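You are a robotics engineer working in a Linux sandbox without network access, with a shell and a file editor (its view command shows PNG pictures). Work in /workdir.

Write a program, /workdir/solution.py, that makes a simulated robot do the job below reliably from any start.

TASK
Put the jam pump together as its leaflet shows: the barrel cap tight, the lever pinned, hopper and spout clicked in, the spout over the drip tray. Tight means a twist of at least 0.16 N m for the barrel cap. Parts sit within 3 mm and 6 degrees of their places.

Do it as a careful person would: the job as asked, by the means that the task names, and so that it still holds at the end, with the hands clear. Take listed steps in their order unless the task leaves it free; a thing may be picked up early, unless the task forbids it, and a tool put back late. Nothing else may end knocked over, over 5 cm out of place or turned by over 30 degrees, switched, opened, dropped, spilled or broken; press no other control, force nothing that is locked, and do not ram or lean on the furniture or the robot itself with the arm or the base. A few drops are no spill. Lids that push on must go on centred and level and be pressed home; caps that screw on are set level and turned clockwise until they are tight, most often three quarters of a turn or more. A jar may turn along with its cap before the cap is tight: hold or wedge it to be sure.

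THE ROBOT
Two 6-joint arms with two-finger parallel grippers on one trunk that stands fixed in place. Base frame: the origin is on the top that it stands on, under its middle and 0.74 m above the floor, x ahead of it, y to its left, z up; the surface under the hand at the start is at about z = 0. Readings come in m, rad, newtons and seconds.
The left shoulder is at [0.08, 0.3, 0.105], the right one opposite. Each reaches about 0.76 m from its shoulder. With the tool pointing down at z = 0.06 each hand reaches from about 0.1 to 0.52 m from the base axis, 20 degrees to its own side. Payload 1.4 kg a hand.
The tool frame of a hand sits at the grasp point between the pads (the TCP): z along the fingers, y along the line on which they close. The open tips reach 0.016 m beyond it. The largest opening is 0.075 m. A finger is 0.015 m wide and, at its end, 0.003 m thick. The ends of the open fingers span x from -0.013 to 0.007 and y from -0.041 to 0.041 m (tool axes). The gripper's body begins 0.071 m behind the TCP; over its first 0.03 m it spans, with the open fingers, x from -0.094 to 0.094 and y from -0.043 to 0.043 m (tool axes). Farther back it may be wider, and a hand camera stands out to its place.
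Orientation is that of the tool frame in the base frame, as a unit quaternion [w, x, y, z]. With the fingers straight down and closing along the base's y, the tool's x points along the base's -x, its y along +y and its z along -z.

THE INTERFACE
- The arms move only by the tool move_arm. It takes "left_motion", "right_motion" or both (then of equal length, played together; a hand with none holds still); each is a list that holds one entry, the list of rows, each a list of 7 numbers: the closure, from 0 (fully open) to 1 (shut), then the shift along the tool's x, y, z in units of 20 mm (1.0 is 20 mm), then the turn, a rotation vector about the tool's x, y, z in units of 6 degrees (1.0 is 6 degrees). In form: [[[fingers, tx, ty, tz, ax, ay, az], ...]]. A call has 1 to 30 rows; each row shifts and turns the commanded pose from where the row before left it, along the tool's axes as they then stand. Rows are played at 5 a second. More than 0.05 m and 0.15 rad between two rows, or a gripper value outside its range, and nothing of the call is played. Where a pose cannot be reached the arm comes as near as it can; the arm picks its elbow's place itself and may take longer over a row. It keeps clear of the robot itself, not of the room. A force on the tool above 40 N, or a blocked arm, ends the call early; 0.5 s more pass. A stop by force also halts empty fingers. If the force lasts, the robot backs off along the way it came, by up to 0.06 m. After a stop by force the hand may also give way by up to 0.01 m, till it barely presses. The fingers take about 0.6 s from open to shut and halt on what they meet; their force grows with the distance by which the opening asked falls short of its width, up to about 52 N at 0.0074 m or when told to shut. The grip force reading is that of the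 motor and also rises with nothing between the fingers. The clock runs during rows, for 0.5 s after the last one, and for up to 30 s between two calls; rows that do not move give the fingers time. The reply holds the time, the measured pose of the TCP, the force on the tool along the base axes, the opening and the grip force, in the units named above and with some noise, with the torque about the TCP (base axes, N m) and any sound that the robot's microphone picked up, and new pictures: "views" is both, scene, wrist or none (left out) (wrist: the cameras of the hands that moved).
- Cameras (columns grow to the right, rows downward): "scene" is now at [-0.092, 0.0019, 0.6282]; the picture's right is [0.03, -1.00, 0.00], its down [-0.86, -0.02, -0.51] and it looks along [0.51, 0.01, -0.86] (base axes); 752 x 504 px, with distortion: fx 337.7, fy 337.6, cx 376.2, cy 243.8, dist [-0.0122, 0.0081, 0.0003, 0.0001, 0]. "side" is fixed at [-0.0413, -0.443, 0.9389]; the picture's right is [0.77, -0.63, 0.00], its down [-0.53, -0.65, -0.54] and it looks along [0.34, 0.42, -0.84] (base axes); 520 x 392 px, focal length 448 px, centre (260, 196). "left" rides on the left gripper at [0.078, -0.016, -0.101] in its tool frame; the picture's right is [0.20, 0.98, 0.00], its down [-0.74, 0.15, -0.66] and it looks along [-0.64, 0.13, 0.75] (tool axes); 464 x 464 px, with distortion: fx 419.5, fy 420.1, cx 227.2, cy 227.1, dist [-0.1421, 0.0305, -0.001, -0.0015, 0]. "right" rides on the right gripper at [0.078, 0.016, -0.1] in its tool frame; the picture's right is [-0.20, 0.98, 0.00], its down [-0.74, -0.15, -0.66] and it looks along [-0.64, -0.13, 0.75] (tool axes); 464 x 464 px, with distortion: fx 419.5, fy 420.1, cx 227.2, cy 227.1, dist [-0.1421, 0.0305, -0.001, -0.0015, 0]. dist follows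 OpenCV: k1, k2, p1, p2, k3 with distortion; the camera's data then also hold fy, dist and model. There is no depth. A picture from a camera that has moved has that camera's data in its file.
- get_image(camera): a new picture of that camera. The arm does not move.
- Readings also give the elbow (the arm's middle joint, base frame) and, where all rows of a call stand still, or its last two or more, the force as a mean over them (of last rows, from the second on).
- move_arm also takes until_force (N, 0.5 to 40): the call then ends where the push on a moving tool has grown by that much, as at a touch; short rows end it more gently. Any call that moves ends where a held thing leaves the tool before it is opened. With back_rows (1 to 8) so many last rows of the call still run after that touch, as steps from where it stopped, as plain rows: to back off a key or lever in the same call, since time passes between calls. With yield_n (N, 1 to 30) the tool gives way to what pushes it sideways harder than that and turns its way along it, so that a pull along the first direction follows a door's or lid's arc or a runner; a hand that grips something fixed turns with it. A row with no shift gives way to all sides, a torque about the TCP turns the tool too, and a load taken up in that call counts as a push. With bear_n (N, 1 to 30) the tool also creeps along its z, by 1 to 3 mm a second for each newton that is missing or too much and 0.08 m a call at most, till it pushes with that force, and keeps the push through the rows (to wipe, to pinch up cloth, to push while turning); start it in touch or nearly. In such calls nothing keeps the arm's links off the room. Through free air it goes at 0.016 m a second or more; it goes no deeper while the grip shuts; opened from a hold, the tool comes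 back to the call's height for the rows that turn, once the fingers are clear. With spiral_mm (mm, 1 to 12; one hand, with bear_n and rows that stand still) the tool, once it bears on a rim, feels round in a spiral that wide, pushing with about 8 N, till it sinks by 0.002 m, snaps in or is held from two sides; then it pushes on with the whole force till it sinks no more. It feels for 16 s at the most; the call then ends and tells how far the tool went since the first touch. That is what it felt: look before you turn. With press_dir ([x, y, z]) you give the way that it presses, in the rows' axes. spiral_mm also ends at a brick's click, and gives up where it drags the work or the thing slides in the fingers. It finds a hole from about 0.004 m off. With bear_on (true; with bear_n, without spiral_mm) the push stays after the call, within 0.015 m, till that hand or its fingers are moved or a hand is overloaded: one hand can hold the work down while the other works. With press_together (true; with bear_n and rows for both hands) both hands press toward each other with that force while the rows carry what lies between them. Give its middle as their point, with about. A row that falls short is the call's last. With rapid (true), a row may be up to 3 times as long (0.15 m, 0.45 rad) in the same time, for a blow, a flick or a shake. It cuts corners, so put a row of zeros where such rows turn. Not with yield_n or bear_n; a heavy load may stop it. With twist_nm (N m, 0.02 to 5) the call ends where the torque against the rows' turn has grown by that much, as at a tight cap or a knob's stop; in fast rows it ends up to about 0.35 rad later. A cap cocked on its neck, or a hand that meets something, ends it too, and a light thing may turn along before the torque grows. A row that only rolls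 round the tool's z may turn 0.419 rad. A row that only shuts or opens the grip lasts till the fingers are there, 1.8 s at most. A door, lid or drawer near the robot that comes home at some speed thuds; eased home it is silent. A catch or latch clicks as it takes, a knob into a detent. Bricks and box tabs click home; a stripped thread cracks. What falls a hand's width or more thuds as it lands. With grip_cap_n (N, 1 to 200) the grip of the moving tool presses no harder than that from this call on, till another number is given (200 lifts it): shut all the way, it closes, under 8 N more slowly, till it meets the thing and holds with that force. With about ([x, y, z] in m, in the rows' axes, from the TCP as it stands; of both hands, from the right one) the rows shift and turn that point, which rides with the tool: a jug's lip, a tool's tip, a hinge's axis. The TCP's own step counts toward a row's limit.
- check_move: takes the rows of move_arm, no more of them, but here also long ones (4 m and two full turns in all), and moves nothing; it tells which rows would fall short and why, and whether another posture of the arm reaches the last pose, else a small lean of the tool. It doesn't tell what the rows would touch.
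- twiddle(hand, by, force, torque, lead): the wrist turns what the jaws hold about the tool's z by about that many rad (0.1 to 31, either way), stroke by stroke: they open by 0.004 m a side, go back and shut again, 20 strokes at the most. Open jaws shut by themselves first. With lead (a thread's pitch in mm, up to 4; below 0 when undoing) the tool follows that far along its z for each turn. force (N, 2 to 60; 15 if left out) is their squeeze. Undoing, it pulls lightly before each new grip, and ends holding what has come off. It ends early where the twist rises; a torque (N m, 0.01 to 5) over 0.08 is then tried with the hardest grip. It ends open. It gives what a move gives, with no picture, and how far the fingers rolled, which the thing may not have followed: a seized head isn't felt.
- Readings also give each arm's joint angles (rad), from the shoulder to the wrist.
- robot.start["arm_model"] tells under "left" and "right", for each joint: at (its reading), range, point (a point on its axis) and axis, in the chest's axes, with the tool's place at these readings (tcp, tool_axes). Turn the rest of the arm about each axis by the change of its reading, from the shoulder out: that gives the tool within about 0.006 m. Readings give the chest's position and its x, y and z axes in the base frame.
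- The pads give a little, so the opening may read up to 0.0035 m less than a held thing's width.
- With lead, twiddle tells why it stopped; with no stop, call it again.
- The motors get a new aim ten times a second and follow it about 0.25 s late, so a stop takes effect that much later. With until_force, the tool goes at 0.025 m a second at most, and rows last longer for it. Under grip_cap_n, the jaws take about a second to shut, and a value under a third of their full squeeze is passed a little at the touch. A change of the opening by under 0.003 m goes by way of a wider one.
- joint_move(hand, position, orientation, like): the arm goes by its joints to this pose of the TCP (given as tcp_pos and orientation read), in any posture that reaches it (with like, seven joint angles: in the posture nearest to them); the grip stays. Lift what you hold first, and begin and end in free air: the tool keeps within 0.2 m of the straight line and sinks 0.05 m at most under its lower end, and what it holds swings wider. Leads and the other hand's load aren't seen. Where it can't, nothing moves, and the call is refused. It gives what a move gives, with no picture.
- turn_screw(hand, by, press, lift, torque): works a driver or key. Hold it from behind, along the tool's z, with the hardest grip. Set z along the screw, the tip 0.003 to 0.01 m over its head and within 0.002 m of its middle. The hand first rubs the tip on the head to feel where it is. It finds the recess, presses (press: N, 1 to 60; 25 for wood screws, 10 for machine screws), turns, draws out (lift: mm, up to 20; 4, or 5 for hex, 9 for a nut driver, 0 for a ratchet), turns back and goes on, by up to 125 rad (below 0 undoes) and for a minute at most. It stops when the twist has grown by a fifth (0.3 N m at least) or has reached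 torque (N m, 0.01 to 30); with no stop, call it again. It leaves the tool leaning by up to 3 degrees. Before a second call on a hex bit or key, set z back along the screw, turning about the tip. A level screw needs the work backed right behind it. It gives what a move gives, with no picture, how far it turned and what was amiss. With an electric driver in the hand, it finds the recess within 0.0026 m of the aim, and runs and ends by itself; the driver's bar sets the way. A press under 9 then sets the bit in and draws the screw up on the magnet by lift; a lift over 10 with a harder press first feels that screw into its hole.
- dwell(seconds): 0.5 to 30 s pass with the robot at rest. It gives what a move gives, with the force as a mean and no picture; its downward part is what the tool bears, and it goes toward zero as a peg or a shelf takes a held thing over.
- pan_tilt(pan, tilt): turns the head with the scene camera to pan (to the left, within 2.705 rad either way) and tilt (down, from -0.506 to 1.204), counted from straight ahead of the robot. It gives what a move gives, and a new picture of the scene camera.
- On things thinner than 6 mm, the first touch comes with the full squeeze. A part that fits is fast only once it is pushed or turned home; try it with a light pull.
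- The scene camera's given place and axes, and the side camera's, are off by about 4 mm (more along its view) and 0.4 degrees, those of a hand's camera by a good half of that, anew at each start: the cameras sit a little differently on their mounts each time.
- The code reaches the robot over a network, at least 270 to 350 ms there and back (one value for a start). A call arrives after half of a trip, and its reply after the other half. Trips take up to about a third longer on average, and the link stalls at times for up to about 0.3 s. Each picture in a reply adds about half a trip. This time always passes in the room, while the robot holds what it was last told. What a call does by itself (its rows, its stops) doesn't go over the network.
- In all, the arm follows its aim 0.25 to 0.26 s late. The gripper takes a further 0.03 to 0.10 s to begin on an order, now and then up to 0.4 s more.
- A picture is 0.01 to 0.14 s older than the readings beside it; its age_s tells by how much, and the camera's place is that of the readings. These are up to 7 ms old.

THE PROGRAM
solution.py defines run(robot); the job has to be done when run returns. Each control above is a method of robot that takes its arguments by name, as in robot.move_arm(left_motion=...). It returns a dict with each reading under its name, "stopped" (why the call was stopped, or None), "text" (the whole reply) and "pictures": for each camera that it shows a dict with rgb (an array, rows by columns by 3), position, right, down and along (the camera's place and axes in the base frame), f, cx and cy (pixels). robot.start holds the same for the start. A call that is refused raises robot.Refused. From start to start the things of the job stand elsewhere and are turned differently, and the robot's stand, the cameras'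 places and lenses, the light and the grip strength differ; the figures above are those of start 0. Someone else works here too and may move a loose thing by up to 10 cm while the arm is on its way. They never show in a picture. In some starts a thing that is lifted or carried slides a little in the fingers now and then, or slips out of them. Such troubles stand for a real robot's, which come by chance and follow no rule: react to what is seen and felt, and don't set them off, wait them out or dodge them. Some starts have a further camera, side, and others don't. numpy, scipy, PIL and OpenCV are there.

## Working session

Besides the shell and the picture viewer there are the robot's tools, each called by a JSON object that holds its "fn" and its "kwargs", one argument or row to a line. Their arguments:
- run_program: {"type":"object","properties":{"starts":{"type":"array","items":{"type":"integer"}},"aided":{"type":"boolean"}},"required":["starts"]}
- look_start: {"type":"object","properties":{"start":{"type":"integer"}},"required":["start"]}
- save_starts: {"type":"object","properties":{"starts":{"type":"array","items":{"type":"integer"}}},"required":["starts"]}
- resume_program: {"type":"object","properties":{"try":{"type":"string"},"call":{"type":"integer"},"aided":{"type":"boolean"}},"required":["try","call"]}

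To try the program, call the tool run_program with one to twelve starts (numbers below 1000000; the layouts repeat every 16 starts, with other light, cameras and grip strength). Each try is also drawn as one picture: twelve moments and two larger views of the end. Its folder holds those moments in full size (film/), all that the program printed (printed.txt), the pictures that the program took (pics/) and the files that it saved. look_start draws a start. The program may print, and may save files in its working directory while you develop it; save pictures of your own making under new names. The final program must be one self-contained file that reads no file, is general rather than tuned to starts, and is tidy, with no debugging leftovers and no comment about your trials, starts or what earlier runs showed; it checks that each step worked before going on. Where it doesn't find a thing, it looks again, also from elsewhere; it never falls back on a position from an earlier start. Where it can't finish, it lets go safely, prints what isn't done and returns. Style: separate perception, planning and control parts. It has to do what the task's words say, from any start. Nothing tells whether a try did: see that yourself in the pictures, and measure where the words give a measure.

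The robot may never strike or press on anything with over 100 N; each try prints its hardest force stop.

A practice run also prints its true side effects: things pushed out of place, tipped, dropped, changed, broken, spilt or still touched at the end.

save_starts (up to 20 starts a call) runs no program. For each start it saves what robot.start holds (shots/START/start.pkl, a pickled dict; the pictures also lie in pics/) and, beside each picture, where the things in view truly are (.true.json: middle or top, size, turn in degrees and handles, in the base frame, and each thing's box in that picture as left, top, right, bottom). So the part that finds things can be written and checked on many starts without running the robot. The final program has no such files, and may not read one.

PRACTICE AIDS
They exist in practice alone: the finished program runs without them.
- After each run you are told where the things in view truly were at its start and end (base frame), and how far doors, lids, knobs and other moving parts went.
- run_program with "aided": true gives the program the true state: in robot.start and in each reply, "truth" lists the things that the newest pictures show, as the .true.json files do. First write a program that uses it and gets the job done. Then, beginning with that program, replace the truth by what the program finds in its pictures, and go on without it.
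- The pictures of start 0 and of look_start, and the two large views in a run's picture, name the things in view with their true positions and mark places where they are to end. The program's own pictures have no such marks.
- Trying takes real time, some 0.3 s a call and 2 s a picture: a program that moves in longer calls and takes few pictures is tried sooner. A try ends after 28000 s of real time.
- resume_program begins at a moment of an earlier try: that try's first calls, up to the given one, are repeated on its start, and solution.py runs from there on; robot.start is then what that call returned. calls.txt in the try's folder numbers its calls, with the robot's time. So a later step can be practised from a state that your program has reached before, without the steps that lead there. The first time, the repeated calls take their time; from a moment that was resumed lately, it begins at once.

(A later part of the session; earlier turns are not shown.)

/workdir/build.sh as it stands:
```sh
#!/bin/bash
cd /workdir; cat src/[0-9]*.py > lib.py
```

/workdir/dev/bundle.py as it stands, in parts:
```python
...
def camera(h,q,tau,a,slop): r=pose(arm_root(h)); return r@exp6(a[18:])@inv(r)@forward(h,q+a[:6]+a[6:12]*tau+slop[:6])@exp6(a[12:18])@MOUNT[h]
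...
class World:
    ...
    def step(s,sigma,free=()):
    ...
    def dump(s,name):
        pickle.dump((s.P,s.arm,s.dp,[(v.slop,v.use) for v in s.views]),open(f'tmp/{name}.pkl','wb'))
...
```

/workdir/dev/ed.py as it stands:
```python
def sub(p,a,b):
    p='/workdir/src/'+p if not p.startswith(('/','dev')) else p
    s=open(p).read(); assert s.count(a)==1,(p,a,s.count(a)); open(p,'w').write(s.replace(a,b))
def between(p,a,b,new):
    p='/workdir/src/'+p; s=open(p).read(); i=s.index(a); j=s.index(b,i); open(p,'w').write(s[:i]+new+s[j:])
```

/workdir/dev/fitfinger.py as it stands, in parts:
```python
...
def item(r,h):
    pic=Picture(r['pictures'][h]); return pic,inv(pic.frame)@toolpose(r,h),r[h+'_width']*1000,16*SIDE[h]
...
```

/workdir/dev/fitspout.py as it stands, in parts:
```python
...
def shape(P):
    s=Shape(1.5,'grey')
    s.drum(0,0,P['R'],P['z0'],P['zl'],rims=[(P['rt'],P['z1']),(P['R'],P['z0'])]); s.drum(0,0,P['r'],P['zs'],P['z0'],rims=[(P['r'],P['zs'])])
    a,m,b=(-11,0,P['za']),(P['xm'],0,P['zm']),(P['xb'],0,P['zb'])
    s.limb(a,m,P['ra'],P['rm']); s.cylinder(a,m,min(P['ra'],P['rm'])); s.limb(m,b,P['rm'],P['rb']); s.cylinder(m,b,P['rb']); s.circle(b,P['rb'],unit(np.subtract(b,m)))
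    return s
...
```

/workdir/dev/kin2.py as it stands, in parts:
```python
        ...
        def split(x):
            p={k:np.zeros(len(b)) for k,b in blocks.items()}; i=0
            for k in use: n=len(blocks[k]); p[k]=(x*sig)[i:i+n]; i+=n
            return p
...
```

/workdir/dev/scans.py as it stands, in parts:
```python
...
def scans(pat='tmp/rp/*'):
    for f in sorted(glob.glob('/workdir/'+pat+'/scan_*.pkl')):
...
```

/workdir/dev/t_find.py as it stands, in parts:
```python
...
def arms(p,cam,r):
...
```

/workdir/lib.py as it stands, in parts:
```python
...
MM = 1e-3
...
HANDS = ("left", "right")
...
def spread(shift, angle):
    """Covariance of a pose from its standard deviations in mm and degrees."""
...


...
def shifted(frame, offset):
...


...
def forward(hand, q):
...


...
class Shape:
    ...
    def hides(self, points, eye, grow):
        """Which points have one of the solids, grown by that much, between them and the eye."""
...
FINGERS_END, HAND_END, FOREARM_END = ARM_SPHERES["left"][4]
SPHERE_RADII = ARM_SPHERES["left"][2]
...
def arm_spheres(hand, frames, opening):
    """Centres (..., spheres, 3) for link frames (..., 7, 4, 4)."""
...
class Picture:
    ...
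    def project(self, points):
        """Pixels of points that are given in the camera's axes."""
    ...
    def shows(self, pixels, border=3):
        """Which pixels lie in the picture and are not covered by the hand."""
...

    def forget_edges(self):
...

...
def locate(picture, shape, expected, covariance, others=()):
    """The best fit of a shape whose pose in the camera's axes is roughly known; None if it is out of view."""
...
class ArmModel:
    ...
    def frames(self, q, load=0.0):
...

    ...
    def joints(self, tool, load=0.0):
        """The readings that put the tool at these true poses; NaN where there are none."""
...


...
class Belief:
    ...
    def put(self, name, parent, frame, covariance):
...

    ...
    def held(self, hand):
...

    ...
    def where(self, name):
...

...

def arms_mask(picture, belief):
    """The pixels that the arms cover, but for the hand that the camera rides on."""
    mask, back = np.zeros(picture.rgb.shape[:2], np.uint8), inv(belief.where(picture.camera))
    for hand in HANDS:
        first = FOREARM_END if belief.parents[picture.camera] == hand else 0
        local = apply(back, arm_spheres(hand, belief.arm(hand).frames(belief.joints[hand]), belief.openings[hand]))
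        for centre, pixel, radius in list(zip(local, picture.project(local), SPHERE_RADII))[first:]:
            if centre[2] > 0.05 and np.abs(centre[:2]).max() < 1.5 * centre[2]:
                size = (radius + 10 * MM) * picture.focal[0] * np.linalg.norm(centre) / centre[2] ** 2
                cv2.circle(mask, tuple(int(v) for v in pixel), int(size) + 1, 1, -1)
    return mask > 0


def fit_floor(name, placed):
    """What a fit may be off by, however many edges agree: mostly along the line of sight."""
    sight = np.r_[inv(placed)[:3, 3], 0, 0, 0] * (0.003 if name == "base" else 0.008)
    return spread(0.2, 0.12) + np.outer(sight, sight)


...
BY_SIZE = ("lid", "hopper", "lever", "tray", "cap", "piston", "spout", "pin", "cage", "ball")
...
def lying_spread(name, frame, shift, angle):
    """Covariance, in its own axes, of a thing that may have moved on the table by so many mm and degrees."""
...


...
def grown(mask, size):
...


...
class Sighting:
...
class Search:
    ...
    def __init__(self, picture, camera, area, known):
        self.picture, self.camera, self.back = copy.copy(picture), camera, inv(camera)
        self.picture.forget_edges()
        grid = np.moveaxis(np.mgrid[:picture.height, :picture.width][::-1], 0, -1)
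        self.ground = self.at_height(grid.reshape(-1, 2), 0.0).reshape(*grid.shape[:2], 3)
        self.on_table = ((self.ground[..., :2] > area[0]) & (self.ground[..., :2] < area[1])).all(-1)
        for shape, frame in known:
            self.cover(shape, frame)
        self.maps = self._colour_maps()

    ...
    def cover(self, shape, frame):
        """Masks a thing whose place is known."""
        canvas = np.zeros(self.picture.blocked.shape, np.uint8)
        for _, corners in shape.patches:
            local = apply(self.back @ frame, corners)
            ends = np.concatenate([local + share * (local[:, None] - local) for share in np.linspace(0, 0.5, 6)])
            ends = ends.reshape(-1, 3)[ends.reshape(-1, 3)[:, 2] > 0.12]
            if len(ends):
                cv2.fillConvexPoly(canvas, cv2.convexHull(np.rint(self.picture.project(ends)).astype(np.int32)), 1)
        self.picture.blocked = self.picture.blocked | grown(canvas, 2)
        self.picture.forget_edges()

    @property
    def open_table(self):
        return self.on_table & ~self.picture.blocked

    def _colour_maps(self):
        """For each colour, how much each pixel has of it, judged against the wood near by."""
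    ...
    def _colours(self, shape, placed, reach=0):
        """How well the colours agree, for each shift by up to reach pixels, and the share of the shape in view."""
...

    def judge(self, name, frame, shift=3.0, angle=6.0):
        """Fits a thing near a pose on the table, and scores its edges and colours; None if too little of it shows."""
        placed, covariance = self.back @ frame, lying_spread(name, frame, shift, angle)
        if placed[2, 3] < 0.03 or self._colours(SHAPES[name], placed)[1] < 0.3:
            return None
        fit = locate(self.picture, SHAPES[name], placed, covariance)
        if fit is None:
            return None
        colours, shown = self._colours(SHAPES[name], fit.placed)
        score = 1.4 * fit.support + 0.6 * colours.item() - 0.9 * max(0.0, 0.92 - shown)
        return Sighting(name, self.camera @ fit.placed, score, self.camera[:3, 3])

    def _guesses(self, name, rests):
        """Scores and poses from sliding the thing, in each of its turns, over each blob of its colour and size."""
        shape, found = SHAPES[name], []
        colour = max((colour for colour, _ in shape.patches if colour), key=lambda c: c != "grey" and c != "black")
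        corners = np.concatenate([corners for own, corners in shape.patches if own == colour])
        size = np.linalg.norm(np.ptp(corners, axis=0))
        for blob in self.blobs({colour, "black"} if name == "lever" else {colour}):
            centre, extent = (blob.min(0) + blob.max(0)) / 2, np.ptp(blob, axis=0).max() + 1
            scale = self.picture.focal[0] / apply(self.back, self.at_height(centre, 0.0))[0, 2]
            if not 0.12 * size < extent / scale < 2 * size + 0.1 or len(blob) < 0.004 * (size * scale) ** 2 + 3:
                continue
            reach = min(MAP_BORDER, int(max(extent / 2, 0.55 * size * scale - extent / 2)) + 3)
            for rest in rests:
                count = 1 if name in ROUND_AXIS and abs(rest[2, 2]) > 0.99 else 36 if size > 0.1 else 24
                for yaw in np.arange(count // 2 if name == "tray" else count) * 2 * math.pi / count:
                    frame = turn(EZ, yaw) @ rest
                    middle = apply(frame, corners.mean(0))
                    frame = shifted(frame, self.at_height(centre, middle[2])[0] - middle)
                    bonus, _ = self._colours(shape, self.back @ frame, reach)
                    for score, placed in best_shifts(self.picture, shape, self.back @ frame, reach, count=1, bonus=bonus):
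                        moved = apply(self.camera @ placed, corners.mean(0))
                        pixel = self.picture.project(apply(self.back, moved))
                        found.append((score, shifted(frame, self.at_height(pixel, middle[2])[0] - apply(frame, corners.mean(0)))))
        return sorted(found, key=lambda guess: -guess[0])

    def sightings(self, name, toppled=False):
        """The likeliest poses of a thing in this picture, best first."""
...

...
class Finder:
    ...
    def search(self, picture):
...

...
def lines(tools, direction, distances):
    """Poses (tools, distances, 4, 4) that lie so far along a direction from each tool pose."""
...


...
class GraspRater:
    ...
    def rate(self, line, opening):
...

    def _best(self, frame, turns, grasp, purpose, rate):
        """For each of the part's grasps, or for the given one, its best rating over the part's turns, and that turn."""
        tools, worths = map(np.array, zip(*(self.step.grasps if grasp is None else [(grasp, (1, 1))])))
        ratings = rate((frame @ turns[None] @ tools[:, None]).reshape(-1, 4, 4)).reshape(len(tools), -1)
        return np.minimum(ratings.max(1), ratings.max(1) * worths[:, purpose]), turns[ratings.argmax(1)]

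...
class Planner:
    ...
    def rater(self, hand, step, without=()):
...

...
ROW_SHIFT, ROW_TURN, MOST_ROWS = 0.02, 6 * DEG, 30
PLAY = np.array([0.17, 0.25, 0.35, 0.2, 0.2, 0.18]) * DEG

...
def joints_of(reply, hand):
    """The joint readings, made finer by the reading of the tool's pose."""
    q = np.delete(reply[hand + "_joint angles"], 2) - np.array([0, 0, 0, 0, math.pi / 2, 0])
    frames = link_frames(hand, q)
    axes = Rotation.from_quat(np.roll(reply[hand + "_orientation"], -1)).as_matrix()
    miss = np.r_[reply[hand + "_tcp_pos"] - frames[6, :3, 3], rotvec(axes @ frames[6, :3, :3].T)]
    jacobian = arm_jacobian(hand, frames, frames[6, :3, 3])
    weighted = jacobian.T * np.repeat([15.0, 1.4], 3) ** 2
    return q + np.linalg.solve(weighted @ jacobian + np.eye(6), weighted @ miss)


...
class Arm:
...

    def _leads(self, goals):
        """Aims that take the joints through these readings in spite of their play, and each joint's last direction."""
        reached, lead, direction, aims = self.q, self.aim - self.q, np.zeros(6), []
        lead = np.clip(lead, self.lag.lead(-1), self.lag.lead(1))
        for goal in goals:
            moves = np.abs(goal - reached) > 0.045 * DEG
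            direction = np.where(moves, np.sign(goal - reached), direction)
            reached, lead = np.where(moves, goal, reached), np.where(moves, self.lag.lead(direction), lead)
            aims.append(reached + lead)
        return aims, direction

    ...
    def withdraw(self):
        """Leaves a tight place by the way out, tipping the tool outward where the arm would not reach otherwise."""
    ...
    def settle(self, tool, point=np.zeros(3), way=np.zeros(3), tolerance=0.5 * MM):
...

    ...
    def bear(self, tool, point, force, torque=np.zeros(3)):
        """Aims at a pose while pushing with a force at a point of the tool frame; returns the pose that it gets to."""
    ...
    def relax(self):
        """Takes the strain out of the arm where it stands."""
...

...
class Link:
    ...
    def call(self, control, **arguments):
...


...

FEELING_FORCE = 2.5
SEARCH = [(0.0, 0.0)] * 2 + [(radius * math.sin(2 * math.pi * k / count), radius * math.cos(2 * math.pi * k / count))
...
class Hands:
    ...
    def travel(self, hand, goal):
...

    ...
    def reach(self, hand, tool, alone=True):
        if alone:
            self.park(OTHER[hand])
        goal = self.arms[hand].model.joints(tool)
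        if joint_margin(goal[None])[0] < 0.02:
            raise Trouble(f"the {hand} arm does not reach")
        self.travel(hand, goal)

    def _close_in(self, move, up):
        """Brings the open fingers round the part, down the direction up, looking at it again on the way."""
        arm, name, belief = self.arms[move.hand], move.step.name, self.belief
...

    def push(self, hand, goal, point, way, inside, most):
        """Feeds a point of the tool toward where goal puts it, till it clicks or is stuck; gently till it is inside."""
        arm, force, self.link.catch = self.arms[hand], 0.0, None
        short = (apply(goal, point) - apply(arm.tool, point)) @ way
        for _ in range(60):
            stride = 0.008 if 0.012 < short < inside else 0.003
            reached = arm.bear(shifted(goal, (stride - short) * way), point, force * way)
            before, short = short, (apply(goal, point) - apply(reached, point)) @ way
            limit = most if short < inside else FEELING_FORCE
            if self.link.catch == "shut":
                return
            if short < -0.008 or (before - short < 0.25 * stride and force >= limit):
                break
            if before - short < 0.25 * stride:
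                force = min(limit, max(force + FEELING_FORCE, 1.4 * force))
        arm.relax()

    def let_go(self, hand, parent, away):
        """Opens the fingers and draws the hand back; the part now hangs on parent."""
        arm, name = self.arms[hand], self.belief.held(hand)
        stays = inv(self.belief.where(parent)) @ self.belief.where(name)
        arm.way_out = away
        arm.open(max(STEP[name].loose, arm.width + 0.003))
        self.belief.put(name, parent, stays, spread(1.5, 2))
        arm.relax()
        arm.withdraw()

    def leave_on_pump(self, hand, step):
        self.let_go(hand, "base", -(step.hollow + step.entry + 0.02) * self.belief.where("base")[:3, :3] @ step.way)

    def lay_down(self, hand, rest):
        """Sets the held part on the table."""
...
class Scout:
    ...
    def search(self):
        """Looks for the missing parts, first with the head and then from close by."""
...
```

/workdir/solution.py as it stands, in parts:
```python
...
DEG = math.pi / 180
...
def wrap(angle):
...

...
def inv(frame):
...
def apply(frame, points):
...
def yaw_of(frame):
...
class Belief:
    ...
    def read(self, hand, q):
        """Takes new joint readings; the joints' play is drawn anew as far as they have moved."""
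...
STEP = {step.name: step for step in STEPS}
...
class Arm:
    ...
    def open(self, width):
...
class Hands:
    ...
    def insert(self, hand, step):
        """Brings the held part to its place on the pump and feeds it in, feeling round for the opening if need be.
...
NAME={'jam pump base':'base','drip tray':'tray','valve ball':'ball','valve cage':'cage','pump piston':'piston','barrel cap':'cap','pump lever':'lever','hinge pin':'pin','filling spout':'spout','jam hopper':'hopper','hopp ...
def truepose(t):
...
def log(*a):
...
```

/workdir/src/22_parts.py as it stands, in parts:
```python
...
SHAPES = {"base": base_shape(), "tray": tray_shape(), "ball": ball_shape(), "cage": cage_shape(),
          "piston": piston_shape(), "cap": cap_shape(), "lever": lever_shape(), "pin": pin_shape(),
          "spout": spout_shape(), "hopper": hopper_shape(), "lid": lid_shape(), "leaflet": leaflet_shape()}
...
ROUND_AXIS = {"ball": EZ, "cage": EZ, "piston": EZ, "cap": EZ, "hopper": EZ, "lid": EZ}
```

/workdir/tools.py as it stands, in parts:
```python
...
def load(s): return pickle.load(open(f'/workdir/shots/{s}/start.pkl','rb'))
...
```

View /workdir/tmp/a.png

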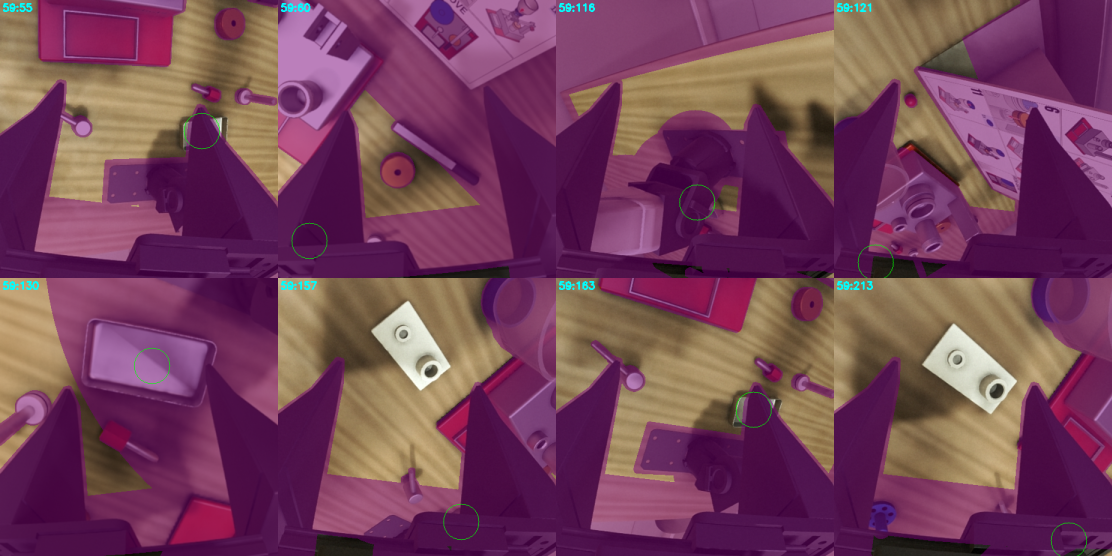

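```bash
cd /workdir; cat > dev/t_part.py <<'E'
"usage: t_part.py runs part -> changes of a part's true pose once it is near its place"
import sys,glob; sys.path.insert(0,'/workdir')
from dev.scans import *
import solution as S
name=sys.argv[2]; st=STEP[name]
for run in sorted(glob.glob('/workdir/runs/%s*'%sys.argv[1])):
    run=run.split('/')[-1]; B=None; last=None; out=[]
    steps={int(l[:4]):l.split()[-1] for l in open('/workdir/runs/%s/log.txt'%run) if 'STEP' in l}
    for n,k,a,r in read(run):
        if n in steps and last is not None: out.append('|'+steps[n])
        for t in r.get('truth') or []:
            if NAME.get(t['name'])=='base': B=S.truepose(t)
        for t in r.get('truth') or []:
            if NAME.get(t['name'])==name and B is not None:
                lo,hi=SHAPES[name].bounds; off=(apply(inv(B),t['centre'])-apply(st.home,(lo+hi)/2))*1000
                v=np.r_[off,wrap(yaw_of(S.truepose(t))-yaw_of(B))/DEG*(name not in ROUND_AXIS)]
                if np.linalg.norm(off)<float(os.environ.get('R',8)) and (last is None or np.abs(v-last).max()>0.8): out.append('%d:%s'%(n,v.round(1))); last=v
    print(run[-2:],' '.join(out))
E
python dev/t_part.py 019 lever; sed -n '/^def base_shape/,/^def tray/p' src/22_parts.py;  sed -n '/^def lever_shape/,/^def spout/p' src/22_parts.py; head -12 src/22_parts.py; grep -h -i "lever" runs/019_start57/printed.txt | head
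```

```text
48 385:[-4.1  0.3  3.1  0. ] 386:[-6.1  0.5  0.1  0. ] 387:[-5.1  0.4  0.1  0. ] 389:[-6.1  0.5  0.1  0. ] 390:[-5.   1.4  0.1  0. ] 391:[-5.1  0.4  0.1  0. ] 393:[-4.   1.3  0.1 -1. ] 394:[-1.   1.1  0.1 -1. ] 395:[-1.   1.1  0.1  0. ] 397:[-1.   1.1  1.1  0. ] 399:[-1.   1.1  0.1  0. ] 401:[-1.9  2.2  0.1 -1. ] |pin 433:[-0.9  2.1  0.1 -1. ] 444:[-1.9  2.2  0.1 -1. ] |spout
49 452:[-6.1 -0.7  5.1  1. ] 453:[-6.1 -0.7  0.1  1. ] 454:[-6.   0.3  0.1  1. ] 456:[-7.   0.4  0.1  1. ] 457:[-6.   0.3  0.1  1. ] 458:[-5.1 -0.8  0.1  0. ] 460:[-4.   0.1  0.1  0. ] 461:[-1.  -0.2  0.1  1. ] 462:[-1.  -0.2  0.1  0. ] 463:[-1.  -0.2  0.1  1. ] 465:[-1.  -0.2  0.1  0. ] |pin |spout |hopper |lid
52 423:[-5.6  1.1  4.1 -1. ] 424:[-5.6  0.1  3.1 -1. ] 425:[-5.6  0.1  2.1 -1. ] 426:[-5.6  0.1  1.1 -1. ] 430:[-4.6  0.1  1.1  0. ] 431:[-1.6  0.1  2.1 -1. ] 432:[-1.6  0.1  2.1  0. ] 435:[-1.6  0.1  0.1  0. ] 439:[-1.6  0.1  0.1 -1. ] |pin 564:[-1.6  0.1  0.1  0. ] |spout |hopper |lid
53 399:[-5.4  0.3  2.1  0. ] 400:[-5.4  0.3  0.1  0. ] 401:[-4.4  0.4  0.1  0. ] 407:[-3.5  0.6  0.1  0. ] 408:[-1.3 -0.1  0.1  0. ] 409:[-0.3  0.1  0.1  0. ] |pin 458:[-1.3 -0.1  0.1  1. ] |spout 513:[-1.3 -0.1  0.1  0. ] 548:[-1.2 -1.1  0.1  1. ] 550:[-1.3 -0.1  0.1  1. ] |hopper |lid
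55 426:[-4.6  0.1  5.1  0. ] 427:[-5.6  0.1  3.1  0. ] 428:[-5.6  0.1  0.1  0. ] 429:[-4.6  1.1  0.1  0. ] 430:[-5.6  1.1  0.1  0. ] 431:[-5.6  0.1  0.1  0. ] 432:[-5.6  1.1  0.1  0. ] 433:[-4.6  1.1  0.1  0. ] 436:[-3.6  1.1  0.1  0. ] 437:[-1.6  1.1  0.1  0. ] 438:[-0.6  0.1  0.1  0. ] |pin |spout |hopper |lid
57 467:[-6.   0.3  1.1  0. ] 468:[-6.   0.3  0.1  0. ] 469:[-5.   0.4  0.1  0. ] 470:[-6.   0.3  0.1  0. ] 472:[-5.   0.4  0.1  0. ] 474:[-2.   0.6  0.1  0. ] 475:[-1.   0.6  0.1  0. ] 476:[-0.9 -0.4  0.1  0. ] 478:[-0.9 -0.4  1.1  0. ] 479:[-0.9 -0.4  0.1  0. ] 483:[-1.9 -0.4  0.1  0. ] 484:[-1.7 -3.4  0.1  2. ] |pin 528:[-1.8 -2.4  0.1  2. ] 530:[-1.7 -3.4  0.1  2. ] |spout |hopper |lid
59 701:[-7.2 -0.3  0.1  0. ] 702:[-7.2  0.7  1.1 -1. ] 705:[-4.2  0.5  4.1 -1. ] 706:[-2.2  0.4  3.1 -1. ] 707:[-1.2  0.3  3.1 -1. ] 710:[-1.2  0.3  4.1 -1. ] 711:[-2.1  1.4  5.1 -1. ] 712:[-2.1  1.4  0.1 -1. ] 714:[-1.2  0.3  0.1 -1. ] 715:[-1.4 -2.7  0.1  2. ] 716:[-1.4 -2.7  0.1  1. ] |pin 770:[-1.4 -2.7  0.1  2. ] 777:[-1.4 -2.7  0.1  1. ] |spout |hopper |lid
62 522:[-5.9  0.1  2.1  0. ] 523:[-4.9  0.   2.1  0. ] 525:[-4.9  0.   1.1  1. ] 526:[-4.9  0.   1.1  0. ] 530:[-0.8  0.5  1.1  0. ] 535:[-0.8  0.5  0.1  0. ] |pin 577:[-1.8  0.6  0.1  0. ] 579:[-0.8  0.5  0.1  0. ] |spout |hopper |lid
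def base_shape():
    s = Shape(2.5, "red")
    s.slab(-98, 83.3, -98, 98, 0.7, 10.7, 4)
    s.colour = None
    s.slab(-24.7, 91.3, -87.9, 87.9, 10.7, 59.7, 1.5)
    s.rectangle(-94.1, -32.5, -38.8, 65, 16.7, trim=1)
    s.rectangle(-92.1, -34.5, -36.8, 63, 16.7, trim=1)
    s.spacing, deck = 2.0, 59.7
    s.drum(*NECK, 27, deck, 76.8, rims=[(27, 76.8), (27, deck)])
    s.drum(*NECK, 22.9, 76.8, 92.3, rims=[(22.9, 92.3), (17.6, 91.6)])
    s.drum(*BARREL, 19.2, deck, 110, rims=[(18, 111.9), (15.2, 111.9), (19.2, deck)])
    s.drum(*SOCKET, 13, deck, 74.6, rims=[(12.8, 74.6), (8.7, 74.6), (13, deck)])
    front, back, right, left, floor, top = 68.9, 96.0, -65.8, -38.3, 140.0, 165.1
    s.box(front, back, right, left, deck, floor)
    s.line((front, right, floor), (front, left, floor))
    s.line((front, right, deck), (front, left, deck))
    for y, inward in ((right, 1), (left, -1)):
        s.box(front, back, *sorted((y, y + 7.2 * inward)), floor, top)
        s.line((front, y, deck), (front, y, top))
        s.line((back, y, deck), (back, y, top))
        s.line((front, y + 7.2 * inward, floor), (front, y + 7.2 * inward, top - 3))
        s.line((front, y, top), (back, y, top))
        s.line((front, y + 4.8 * inward, top), (back, y + 4.8 * inward, top))
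        s.line((front, y, deck), (back - 5, y, deck))
        s.circle((HINGE[0], y, HINGE_HEIGHT), 4.3, EY)
    return s


def tray_shape():
def lever_shape():
    """Its origin is under the hole; the handle points along -x."""
    s = Shape(2.0, "grey")
    s.box(-101.4, 9.8, -5.85, 5.85, 0, 17.7)
    s.rectangle(-101.4, 9.8, -5.85, 5.85, 17.7, trim=0.5)
    for y in (-5.85, 5.85):
        s.line((-101.4, y, 0.2), (9.8, y, 0.2))
        s.line((9.8, y, 0), (9.8, y, 17.7))
        s.circle((0, y, 9), 4.5, EY)
    s.colour = "black"
    s.rod((-150, 0, 9), (-102, 0, 9), 8.8)
    s.circle((-152.5, 0, 9), 7.4, EX)
    s.circle((-101.4, 0, 9), 8.8, EX)
    return s


def pin_shape():
    """Its origin is under the head's inner face; the shaft points along y."""
    s = Shape(1.2, "grey")
    corners = [(10.9 * math.cos(k * math.pi / 3), 9.5 + 10.9 * math.sin(k * math.pi / 3)) for k in range(6)]
    for k, (x, z) in enumerate(corners):
        s.line((x, -21, z), (x, 0, z), trim=1.5)
        for y in (-21, 0):
            s.line((x, y, z), (corners[k - 1][0], y, corners[k - 1][1]), trim=1)
    s.rod((0, 0, 9.5), (0, 29.5, 9.5), 3.9)
    s.limb((0, 29.5, 9.5), (0, 33.1, 9.5), 3.9, 2.3)
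    s.circle((0, 33.1, 9.5), 2.3, EY)
    s.colour = "red"
    s.cylinder((0, -21, 9.5), (0, 0, 9.5), 9.8)
    return s


def spout_shape():
# ======================================================================================
# The pump's parts. Each frame lies on the table under its part; the base's x points to its back.
# ======================================================================================

NECK, BARREL, SOCKET, HINGE, TRAY_BAY = (54.3, 52.3), (5.3, -52.1), (-9.9, 14.2), (80.7, -52.1), (-63.3, 13.1)
HINGE_HEIGHT = 149.0


def base_shape():
    s = Shape(2.5, "red")
    s.slab(-98, 83.3, -98, 98, 0.7, 10.7, 4)
    s.colour = None
```

```bash
cd /workdir; cat tmp/s1.txt tmp/s2.txt; for f in runs/019_*/log.txt runs/018_*/log.txt; do echo -n "$f: " | cut -c6-17 | tr '\n' ' '; awk '/STEP/{s=$3} /heard/{sub(/ *TEXT.*heard:/,""); printf "%s:%s; ",s,$0}' $f; echo; done | cut -c1-600
```

```text
019_start48 788 789
019_start55 662 663
019_start57 723 724
019_start48/ 
019_start49/ piston: 176 thud | stopped in row 7 (right hand): the held thing left the tool; the commanded pose is now the measured one; spout: 556 snap; hopper: 590 snap; 
019_start52/ spout: 712 snap; hopper: 744 snap; 
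019_start53/ spout: 532 snap; spout: 545 pop; spout: 567 snap; spout: 584 pop; spout: 604 snap; hopper: 644 snap; 
019_start55/ spout: 559 snap; hopper: 587 snap; 
019_start57/ spout: 571 snap; spout: 576 pop; spout: 611 snap; hopper: 645 snap; 
019_start59/ spout: 827 snap; spout: 855 pop; spout: 875 snap; hopper: 911 snap; hopper: 916 pop; hopper: 950 snap; lid: 984 pop; lid: 985 snap; 
019_start62/ spout: 620 snap; hopper: 740 snap; 
018_start34/ 
018_start35/ 
018_start38/ 
018_start40/ 
```

```bash
cd /workdir; cp -r src src_019; cat dev/ed.py; python - <<'E'
import sys; sys.path.insert(0,'/workdir')
from dev.ed import *
sub('50_arms','''    def _leads(self, goals):''','''    def anchor(self):
        """Names the aim outright, in free air; the sum of many rows drifts from it by millimetres."""
        tool = forward(self.hand, self.aim)
        with contextlib.suppress(Trouble):
            self.link.call("joint_move", hand=self.hand, position=tool[:3, 3].tolist(),
                           orientation=np.roll(Rotation.from_matrix(tool[:3, :3]).as_quat(), 1).tolist(),
                           like=np.insert(self.aim + READING_ZERO, 2, 0).tolist())

    def _leads(self, goals):''')
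sub('50_arms','''np.delete(reply[hand + "_joint angles"], 2) - np.array([0, 0, 0, 0, math.pi / 2, 0])''','''np.delete(reply[hand + "_joint angles"], 2) - READING_ZERO''')
sub('50_arms','''PLAY = np.array(''','''READING_ZERO = np.array([0, 0, 0, 0, math.pi / 2, 0])
PLAY = np.array(''')
sub('60_job','''        self.travel(hand, goal)

    def _close_in''','''        self.travel(hand, goal)
        self.arms[hand].anchor()

    def _close_in''')
between('60_job','    def push(self','    def leave_on_pump','''    def push(self, hand, goal, point, way, inside, most):
        """Feeds a point of the tool toward where goal puts it, till it clicks or is stuck; gently till it is inside."""
        arm, force, clicks = self.arms[hand], 0.0, STEP[self.belief.held(hand)].clicks
        short = (apply(goal, point) - apply(arm.tool, point)) @ way
        if clicks:
            self.link.catch = None
        for _ in range(60):
            stride = 0.008 if 0.012 < short < inside else 0.003
            reached = arm.bear(shifted(goal, (stride - short) * way), point, force * way)
            before, short = short, (apply(goal, point) - apply(reached, point)) @ way
            limit = most if short < inside else FEELING_FORCE
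            if clicks and self.link.catch == "shut":
                arm.bear(reached, point, RESTING_FORCE * way)
                return
            if short < -0.008 or (before - short < 0.25 * stride and force >= limit):
                break
            if before - short < 0.25 * stride:
                force = min(limit, max(force + FEELING_FORCE, 1.4 * force))
        arm.relax()

    def let_go(self, hand, parent, away):
        """Opens the fingers as far as there is room, and draws the hand back; the part now hangs on parent."""
        arm, name = self.arms[hand], self.belief.held(hand)
        tool, stays = arm.tool, inv(self.belief.where(parent)) @ self.belief.where(name)
        arm.way_out = away
        arm.open(max(self.planner.rater(hand, STEP[name]).widest(tool, away), arm.width + 0.003))
        self.belief.put(name, parent, stays, spread(1.5, 2))
        arm.settle(tool, tolerance=MM)
        arm.withdraw()

''')
sub('60_job','FEELING_FORCE = 2.5','FEELING_FORCE, RESTING_FORCE = 2.5, 1.5')
sub('44_planner','''    def _best(self, frame''','''    def widest(self, tool, away):
        """The widest opening with which the hand can let go at a pose and draw away."""
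        line = lines(tool[None], away, (0, 0.3, 0.6))
        openings = () if self.step.hollow else np.linspace(self.step.wide, self.step.loose, 3, endpoint=False)
        return next((opening for opening in openings if self.rate(line, opening)[0] > 0.3), self.step.loose)

    def _best(self, frame''')
between('34_tracking','def arms_mask','def fit_floor','''def arms_mask(picture, belief):
    """The pixels that the arms cover, but for the hand that the camera rides on."""
    grid = np.moveaxis(np.mgrid[1.5:picture.height:4, 1.5:picture.width:4][::-1], 0, -1)
    rays, back = picture.rays(grid), inv(belief.where(picture.camera))
    rays, covered = rays / np.linalg.norm(rays, axis=1, keepdims=True), np.zeros(len(rays), bool)
    for hand in HANDS:
        first = FOREARM_END if belief.parents[picture.camera] == hand else 0
        centres = apply(back, arm_spheres(hand, belief.arm(hand).frames(belief.joints[hand]), belief.openings[hand]))
        tangents = np.sqrt(np.maximum((centres ** 2).sum(1) - (SPHERE_RADII + 10 * MM) ** 2, 0))
        covered |= (rays @ centres[first:].T > tangents[first:]).any(1)
    return cv2.resize(covered.reshape(grid.shape[:2]).astype(np.float32), (picture.width, picture.height)) > 0.3


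''')
E
./build.sh; python -c "import lib"
```

```text
def sub(p,a,b):
    p='/workdir/src/'+p if not p.startswith(('/','dev')) else p
    s=open(p).read(); assert s.count(a)==1,(p,a,s.count(a)); open(p,'w').write(s.replace(a,b))
def between(p,a,b,new):
    p='/workdir/src/'+p; s=open(p).read(); i=s.index(a); j=s.index(b,i); open(p,'w').write(s[:i]+new+s[j:])Traceback (most recent call last):
  File "<stdin>", line 3, in <module>
  File "/workdir/dev/ed.py", line 3, in sub
    s=open(p).read(); assert s.count(a)==1,(p,a,s.count(a)); open(p,'w').write(s.replace(a,b))
      ~~~~^^^
FileNotFoundError: [Errno 2] No such file or directory: '/workdir/src/50_arms'
```

```bash
cd /workdir; cat > dev/ed.py <<'E'
import glob
def path(p): return p if p.startswith(('/','dev')) else glob.glob('/workdir/src/'+p+'*')[0]
def sub(p,a,b):
    p=path(p); s=open(p).read(); assert s.count(a)==1,(p,a,s.count(a)); open(p,'w').write(s.replace(a,b))
def between(p,a,b,new):
    p=path(p); s=open(p).read(); i=s.index(a); j=s.index(b,i) if b else len(s); open(p,'w').write(s[:i]+new+s[j:])
E
cat > tmp/e.py <<'E'
import sys; sys.path.insert(0,'/workdir')
from dev.ed import *
sub('50_arms','''    def _leads(self, goals):''','''    def anchor(self):
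        """Names the aim outright, in free air; the sum of many rows drifts from it by millimetres."""
        tool = forward(self.hand, self.aim)
        with contextlib.suppress(Trouble):
            self.link.call("joint_move", hand=self.hand, position=tool[:3, 3].tolist(),
                           orientation=np.roll(Rotation.from_matrix(tool[:3, :3]).as_quat(), 1).tolist(),
                           like=np.insert(self.aim + READING_ZERO, 2, 0).tolist())

    def _leads(self, goals):''')
sub('50_arms','''np.delete(reply[hand + "_joint angles"], 2) - np.array([0, 0, 0, 0, math.pi / 2, 0])''','''np.delete(reply[hand + "_joint angles"], 2) - READING_ZERO''')
sub('50_arms','''PLAY = np.array(''','''READING_ZERO = np.array([0, 0, 0, 0, math.pi / 2, 0])
PLAY = np.array(''')
sub('60_job','''        self.travel(hand, goal)

    def _close_in''','''        self.travel(hand, goal)
        self.arms[hand].anchor()

    def _close_in''')
between('60_job','    def push(self','    def leave_on_pump','''    def push(self, hand, goal, point, way, inside, most):
        """Feeds a point of the tool toward where goal puts it, till it clicks or is stuck; gently till it is inside."""
        arm, force, clicks = self.arms[hand], 0.0, STEP[self.belief.held(hand)].clicks
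        short = (apply(goal, point) - apply(arm.tool, point)) @ way
        if clicks:
            self.link.catch = None
        for _ in range(60):
            stride = 0.008 if 0.012 < short < inside else 0.003
            reached = arm.bear(shifted(goal, (stride - short) * way), point, force * way)
            before, short = short, (apply(goal, point) - apply(reached, point)) @ way
            limit = most if short < inside else FEELING_FORCE
            if clicks and self.link.catch == "shut":
                arm.bear(reached, point, RESTING_FORCE * way)
                return
            if short < -0.008 or (before - short < 0.25 * stride and force >= limit):
                break
            if before - short < 0.25 * stride:
                force = min(limit, max(force + FEELING_FORCE, 1.4 * force))
        arm.relax()

    def let_go(self, hand, parent, away):
        """Opens the fingers as far as there is room, and draws the hand back; the part now hangs on parent."""
        arm, name = self.arms[hand], self.belief.held(hand)
        tool, stays = arm.tool, inv(self.belief.where(parent)) @ self.belief.where(name)
        arm.way_out = away
        arm.open(max(self.planner.rater(hand, STEP[name]).widest(tool, away), arm.width + 0.003))
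        self.belief.put(name, parent, stays, spread(1.5, 2))
        arm.settle(tool, tolerance=MM)
        arm.withdraw()

''')
sub('60_job','FEELING_FORCE = 2.5','FEELING_FORCE, RESTING_FORCE = 2.5, 1.5')
sub('44_planner','''    def _best(self, frame''','''    def widest(self, tool, away):
        """The widest opening with which the hand can let go at a pose and draw away."""
        line = lines(tool[None], away, (0, 0.3, 0.6))
        openings = () if self.step.hollow else np.linspace(self.step.wide, self.step.loose, 3, endpoint=False)
        return next((opening for opening in openings if self.rate(line, opening)[0] > 0.3), self.step.loose)

    def _best(self, frame''')
between('34_tracking','def arms_mask','def fit_floor','''def arms_mask(picture, belief):
    """The pixels that the arms cover, but for the hand that the camera rides on."""
    grid = np.moveaxis(np.mgrid[1.5:picture.height:4, 1.5:picture.width:4][::-1], 0, -1)
    rays, back = picture.rays(grid), inv(belief.where(picture.camera))
    rays, covered = rays / np.linalg.norm(rays, axis=1, keepdims=True), np.zeros(len(rays), bool)
    for hand in HANDS:
        first = FOREARM_END if belief.parents[picture.camera] == hand else 0
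        centres = apply(back, arm_spheres(hand, belief.arm(hand).frames(belief.joints[hand]), belief.openings[hand]))
        tangents = np.sqrt(np.maximum((centres ** 2).sum(1) - (SPHERE_RADII + 10 * MM) ** 2, 0))
        covered |= (rays @ centres[first:].T > tangents[first:]).any(1)
    return cv2.resize(covered.reshape(grid.shape[:2]).astype(np.float32), (picture.width, picture.height)) > 0.3


''')
E
python tmp/e.py; ./build.sh; python -c "import lib"; cat src/40_room.py | sed -n 1,110p; cat tmp/s1.txt tmp/s2.txt
```

```text
# ======================================================================================
# Planning, part 1: clearances and paths
# ======================================================================================

FAR = 0.095
TRAVEL_CLEARANCE = np.array([0.022, 0.028, 0.02])  # fingers and load, rest of the arm, the robot itself
PARKED = np.array([0.0, -0.5, 1.3, 1.05, 0.0, 0.0])


def surroundings_shape():
    """What bounds the bench, in the leaflet's frame: the wall behind it and the next bench's board."""
    s = Shape()
    s.box(186, 400, -1500, 1500, 0, 1500)
    add_board(s, 400, 1400)
    return s


def side_wall_shape():
    """The limit of the bench to the right of the pump."""
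    s = Shape()
    s.box(-1000, 1000, -900, -585, 0, 1500)
    return s


SURROUNDINGS, SIDE_WALL = surroundings_shape(), side_wall_shape()


def upper_arm_shape(frames):
    s = Shape()
    shoulder, elbow, wrist, hand = (frames[k, :3, 3] / MM for k in (1, 2, 3, 5))
    for a, b, radius in ((shoulder * (1, 1, 0), shoulder + 50 * EZ, 60), (shoulder, elbow, 55), (elbow, wrist, 75),
                         (wrist, hand, 90)):
        s.cylinder(a - 25 * unit(b - a), b + 25 * unit(b - a), radius)
    return s


class Room:
    """A snapshot of everything that one arm has to keep clear of; below floor there may be unknown things."""

    def __init__(self, belief, hand, clutter, floor, other_posture=None):
        self.hand, self.model, self.floor, self.bodies = hand, belief.arm(hand), floor, {}
        other = belief.arm(OTHER[hand]).frames(belief.joints[OTHER[hand]] if other_posture is None else other_posture)
        self.add("other arm", upper_arm_shape(other), pose())
        self.add("other hand", gripper_shape(belief.openings[OTHER[hand]]), other[6])
        self.add("stand", STAND, pose())
        for name in belief.things():
            if belief.parents[name] != hand:
                self.add(name, SHAPES[name], belief.where(name))
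        if "leaflet" in self.bodies:
            self.add("surroundings", SURROUNDINGS, belief.where("leaflet"))
        if "base" in self.bodies:
            self.add("side wall", SIDE_WALL, pose(belief.where("base")[:3, 3]))
        for k, (shape, frame) in enumerate(clutter):
            self.add(k, shape, frame)

    def add(self, name, shape, frame):
        corners = apply(frame, list(itertools.product(*np.transpose(shape.bounds))))
        self.bodies[name] = shape, inv(frame), corners.min(0) - FAR, corners.max(0) + FAR

    def distance(self, points, skip=()):
        """How far points (..., 3) are from the nearest body, up to FAR."""
        flat = points.reshape(-1, 3)
        out, (x, y, z) = np.full(len(flat), FAR), np.ascontiguousarray(flat.T)
        for name, (shape, back, low, high) in self.bodies.items():
            near = np.flatnonzero((z < high[2]) & (y > low[1]) & (y < high[1]) & (x > low[0]) & (x < high[0]))
            if len(near) and name not in skip:
                out[near] = np.minimum(out[near], shape.distance(apply(back, flat[near])))
        return out.reshape(points.shape[:-1])

    def own_clearance(self, q, opening):
        """The gap between the hand and the robot's own body, as the robot reckons it."""
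        frames = link_frames(self.hand, q)
        centres = arm_spheres(self.hand, frames, opening)
        hand, lower = centres[:, OUTER_SPHERES], centres[:, FOREARM_END:]
        gaps = np.linalg.norm(hand[:, :, None] - lower[:, None], axis=-1) - SPHERE_RADII[FOREARM_END:]
        to_stand = STAND.distance(centres[:, FINGERS_END:FOREARM_END].reshape(-1, 3)).reshape(len(q), -1)
        swing = np.c_[np.cos(q[:, 0]), np.sin(SIDE[self.hand] * q[:, 0])]
        wrist_out = ((frames[:, 5, :2, 3] - arm_root(self.hand)[:2]) * swing).sum(1)
        return np.min([(gaps.min(2) - SPHERE_RADII[OUTER_SPHERES]).min(1), wrist_out - 0.025,
                       (to_stand - SPHERE_RADII[FINGERS_END:FOREARM_END]).min(1)], 0)

    def clearances(self, q, opening, load=None, skip=(), low=False):
        """For each posture the gaps left to the fingers and their load, to the rest of the arm, and to the robot.

        load holds points in the tool frame. With low, the fingers may come down to the table and touch what is
        named in skip.
        """
        frames = self.model.frames(q)
        centres = arm_spheres(self.hand, frames, opening)
        tips, radii = centres[:, :FINGERS_END], SPHERE_RADII[:FINGERS_END]
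        if load is not None:
            carried = load @ frames[:, 6, :3, :3].swapaxes(1, 2) + frames[:, 6, None, :3, 3]
            tips, radii = np.concatenate([tips, carried], 1), np.r_[radii, np.zeros(len(load))]
        fingers = np.minimum(self.distance(tips, skip), FAR if low else tips[..., 2] - self.floor)
        rest = centres[:, FINGERS_END:-3]
        floors = self.floor * (np.arange(FINGERS_END, len(SPHERE_RADII) - 3) < FOREARM_END)
        rest = np.minimum(self.distance(rest, ("stand",)), rest[..., 2] - floors) - SPHERE_RADII[FINGERS_END:-3]
        return np.c_[(fingers - radii).min(1), rest.min(1), self.own_clearance(q, opening)]


def sweep(hand, a, b, step):
    """Postures from a to b, such that no part of the hand moves much more than step between two of them."""
    probes = arm_spheres(hand, link_frames(hand, np.linspace(a, b, 9)), 0.0)[:, OUTER_SPHERES]
    length = np.linalg.norm(np.diff(probes, axis=0), axis=-1).max() * 8
    return np.linspace(a, b, int(length / step) + 2)


class PathFinder:
    """Straight joint moves from one posture to another; the ends may be tighter than the way between them."""

019_start48 788 789
019_start49 636 637
019_start55 662 663
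019_start57 723 724
```

```bash
cd /workdir; cat dev/t_score2.py; cat dev/data.py; sed -n '/def hides/,/^def /p' src/20_shapes.py; grep -n "cloud" src/20_shapes.py; ls runs/019_*/scan_*.pkl | wc -l
```

```text
import pickle,numpy as np
R=[r for k in(0,1) for r in pickle.load(open(f'/workdir/tmp/score_{k}.pkl','rb'))]
for name in ("lid", "hopper", "lever", "tray", "cap", "piston", "spout", "pin", "cage", "ball"):
    for close in (False,True):
        best={}
        for r in R:
            if r[1]==name and r[3]==close and r[4]>best.get((r[0],r[2]),[0]*5)[4]: best[r[0],r[2]]=r
        f=lambda r:'%d(%d+%d s%d n%d%s)'%(r[4]*100,r[5]*100,r[6]*100,r[7]*10,r[8],' X%d'%r[9] if r[9]<-1 else '')
        t=sorted((r for r in best.values() if r[2]),key=lambda r:r[4]); n=sorted((r for r in best.values() if not r[2]),key=lambda r:-r[4])
        print(name,'close' if close else 'far','T%d:'%len(t),' '.join(map(f,t[:5 if close else 2])),'med %.2f'%np.median([r[4] for r in t] or [0]),'| F:',' '.join(map(f,n[:3])))
"test pictures with truth: head() -> (tag, Picture, camera pose, {name: pose}, reply)"
import sys,glob; sys.path.insert(0,'/workdir')
from dev.rec import *
from tools import *
import lib
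from lib import *
exec(open('/workdir/dev/hooks.py').read().split('class Rec')[0])
def head():
    for d in sorted(glob.glob('/workdir/runs/01[56]_*')):
        R=read(d.split('/')[-1]); T={}
        for n,k,a,r in R:
            for t in r.get('truth') or []:
                if NAME.get(t['name'],t['name']) in SHAPES: T[NAME.get(t['name'],t['name'])]=truepose(t)
        yield d[-2:],[r for n,k,a,r in R[-3:]],T,R[0][3]
def fits(run):
    F=[]; f=open(f'/workdir/runs/{run}/fits.pkl','rb')
    try:
        while True: F.append(pickle.load(f))
    except Exception: return F
    def hides(self, points, eye, grow):
        """Which points have one of the solids, grown by that much, between them and the eye."""
        if not self.solids:
            return np.zeros(len(points), bool)
        is_round, axes, middles, halves = (column[:self.opaque] for column in self._solids)
        start, ray = (points - middles) @ axes, (eye - points) @ axes + 1e-10
        halves = np.maximum(halves + grow, 0.1 * MM)
        first, second = (-halves - start) / ray, (halves - start) / ray
        near, far = np.minimum(first, second), np.maximum(first, second)
        enter = np.maximum(np.maximum(near[..., 0], near[..., 1]), np.maximum(near[..., 2], 0))
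        leave = np.minimum(np.minimum(far[..., 0], far[..., 1]), np.minimum(far[..., 2], 1))
        (x, y), (dx, dy) = start[is_round].transpose(2, 0, 1)[:2], ray[is_round].transpose(2, 0, 1)[:2]
        a, b = dx * dx + dy * dy, dx * x + dy * y
        root = np.sqrt(np.maximum(b * b - a * (x * x + y * y - halves[is_round, :, 0] ** 2), 0))
        enter[is_round] = np.maximum(enter[is_round], (-b - root) / a)
        leave[is_round] = np.minimum(leave[is_round], (-b + root) / a)
        return (enter < leave).any(0)


111:    def cloud(self):
237
```

```bash
cd /workdir; cat dev/t_score.py; sed -n 105,125p src/20_shapes.py; cat > tmp/e.py <<'E'
import sys; sys.path.insert(0,'/workdir')
from dev.ed import *
sub('36_','''        self.picture, self.camera, self.back = copy.copy(picture), camera, inv(camera)
        self.picture.forget_edges()
''','''        self.whole, self.picture, self.camera, self.back = picture, copy.copy(picture), camera, inv(camera)
        self.known = []
''')
sub('36_','''        self.picture.blocked = self.picture.blocked | grown(canvas, 2)
        self.picture.forget_edges()
''','''        self.picture.blocked = self.picture.blocked | grown(canvas, 2)
        self.picture.forget_edges()
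        self.known.append((shape, self.back @ frame))

    def _hidden(self, points, margin):
        """For each known thing, which of the points (in the camera's axes) lie behind it."""
        return [shape.hides(apply(inv(placed), points), inv(placed)[:3, 3], margin) for shape, placed in self.known]
''')
between('36_','    def judge(','    def _guesses','''    def judge(self, name, frame, shift=3.0, angle=6.0):
        """Fits a thing near a pose on the table, and scores its edges and colours; None if too little of it shows."""
        shape, placed = SHAPES[name], self.back @ frame
        if placed[2, 3] < 0.03 or self._colours(shape, placed)[1] < 0.3:
            return None
        others = [(*known, MM) for known, hidden in zip(self.known, self._hidden(apply(placed, shape.cloud), 5 * MM)) if hidden.any()]
        fit = locate(self.whole, shape, placed, lying_spread(name, frame, shift, angle), others)
        if fit is None:
            return None
        points = apply(fit.placed, shape.cloud)
        shown = self.whole.shows(self.whole.project(points), 0) & ~np.any(self._hidden(points, -MM), 0)
        colours, on_wood = self._colours(shape, fit.placed)
        score = 1.4 * fit.support + 0.6 * colours.item() - 0.7 * max(0.0, 0.9 - shown.mean()) - 0.2 * max(0.0, 0.9 - on_wood)
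        return Sighting(name, self.camera @ fit.placed, score, self.camera[:3, 3])

''')
sub('36_','''{colour, "black"} if name == "lever" else {colour}''','''{colour, "black"} if name in ("lever", "hopper") else {colour}''')
E
cp lib.py tmp/lib_old.py; python tmp/e.py; ./build.sh
```

```text
"support/colour of true and false sightings in the dumped scans -> tmp/score_<k>.pkl"
from dev.scans import *
k=int(sys.argv[1]); out=[]
def parts(S,name,frame):
    placed=S.back@frame; f=locate(S.picture,SHAPES[name],placed,lying_spread(name,frame,0.5,1))
    if f is None: return None
    c,sh=S._colours(SHAPES[name],f.placed); return f.support,c.item(),sh,f.count
for d in list(scans())[k::2]:
    T={n:truepose(t) for n,t in d['truth'].items() if n in SHAPES}
    off=(d['things']['base'][:3,3]-T['base'][:3,3])*(1,1,0)
    d['things']['leaflet']=shifted(T['leaflet'],off)
    for name in BY_SIZE:
        S=search(d,(name,))
        for s in S.sightings(name)[:3]:
            true=name in T and np.linalg.norm(s.middle-d['truth'][name]['centre'])<0.02
            p=parts(S,name,s.frame)
            if p: out.append((d['tag'],name,true,s.is_close,s.score,*p,min(sh.distance(apply(inv(F)@s.frame,SHAPES[name].cloud)).min() for sh,F in solids(d,(name,)))*1000))
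pickle.dump(out,open(f'/workdir/tmp/score_{k}.pkl','wb'))
    def _solids(self):
        is_round, frames, halves = (np.array(column) for column in zip(*self.solids))
        return is_round, frames[:, :3, :3], frames[:, None, :3, 3], halves[:, None]

    def cloud(self):
        """Points on the surface, about a centimetre apart."""
        points = np.concatenate([self.edges_from(eye)[0] for eye in (EX, EY, EX + EY, EX - EY)])
        return points[np.unique(np.rint(points / 0.009), axis=0, return_index=True)[1]]

    def bounds(self):
        _, axes, middles, halves = self._solids
        reach = halves @ np.abs(axes).transpose(0, 2, 1)
        return (middles - reach).min((0, 1)), (middles + reach).max((0, 1))

    def distance(self, points):
        """How far each point is from the nearest solid; negative inside."""
        is_round, axes, middles, halves = self._solids
        local = np.abs((points - middles) @ axes)
```

```bash
cd /workdir; cat tmp/s1.txt tmp/s2.txt; cat > dev/t_judge.py <<'E'
"true and false merits of sightings in dumped scans (all parts sought; those that are known stay masked)"
from dev.scans import *
k=int(sys.argv[1]); out=[]; rng=np.random.default_rng(k)
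for i,d in enumerate(scans(sys.argv[2])):
    if i%2!=k: continue
    S=search(d)
    for name in BY_SIZE:
        if name not in d['missing'] and rng.random()>0.25: continue
        t=d['truth'].get(name); best={}
        for s in S.sightings(name,d['n']>100):
            true=bool(t is not None and name in d['missing'] and np.linalg.norm(s.middle-t['centre'])<0.02)
            if true not in best: best[true]=s; out.append((d['tag'],name,true,s.is_close,s.merit,s.frame))
pickle.dump(out,open(f'/workdir/tmp/judge_{k}.pkl','wb'))
E
cat > dev/t_judge2.py <<'E'
import pickle,numpy as np
R=[r for k in(0,1) for r in pickle.load(open(f'/workdir/tmp/judge_{k}.pkl','rb'))]
for name in ("lid", "hopper", "lever", "tray", "cap", "piston", "spout", "pin", "cage", "ball"):
    for close in (False,True):
        f=lambda r:'%d(%s)'%(r[4]*100,r[0])
        t=sorted((r for r in R if r[1]==name and r[3]==close and r[2]),key=lambda r:r[4]); n=sorted((r for r in R if r[1]==name and r[3]==close and not r[2]),key=lambda r:-r[4])
        print(name,'close' if close else 'far','T%d:'%len(t),' '.join(map(f,t[:6 if close else 3])),'med %.2f'%np.median([r[4] for r in t] or [0]),'| F%d:'%len(n),' '.join(map(f,n[:4])))
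E
sleep 240; cat tmp/s1.txt tmp/s2.txt
```

```text
019_start48 788 789
019_start49 636 637
019_start55 662 663
019_start57 723 724
019_start48 788 789
019_start49 636 637
019_start52 789 790
019_start53 693 694
019_start55 662 663
019_start57 723 724
019_start59 994 995
019_start62 785 786
```

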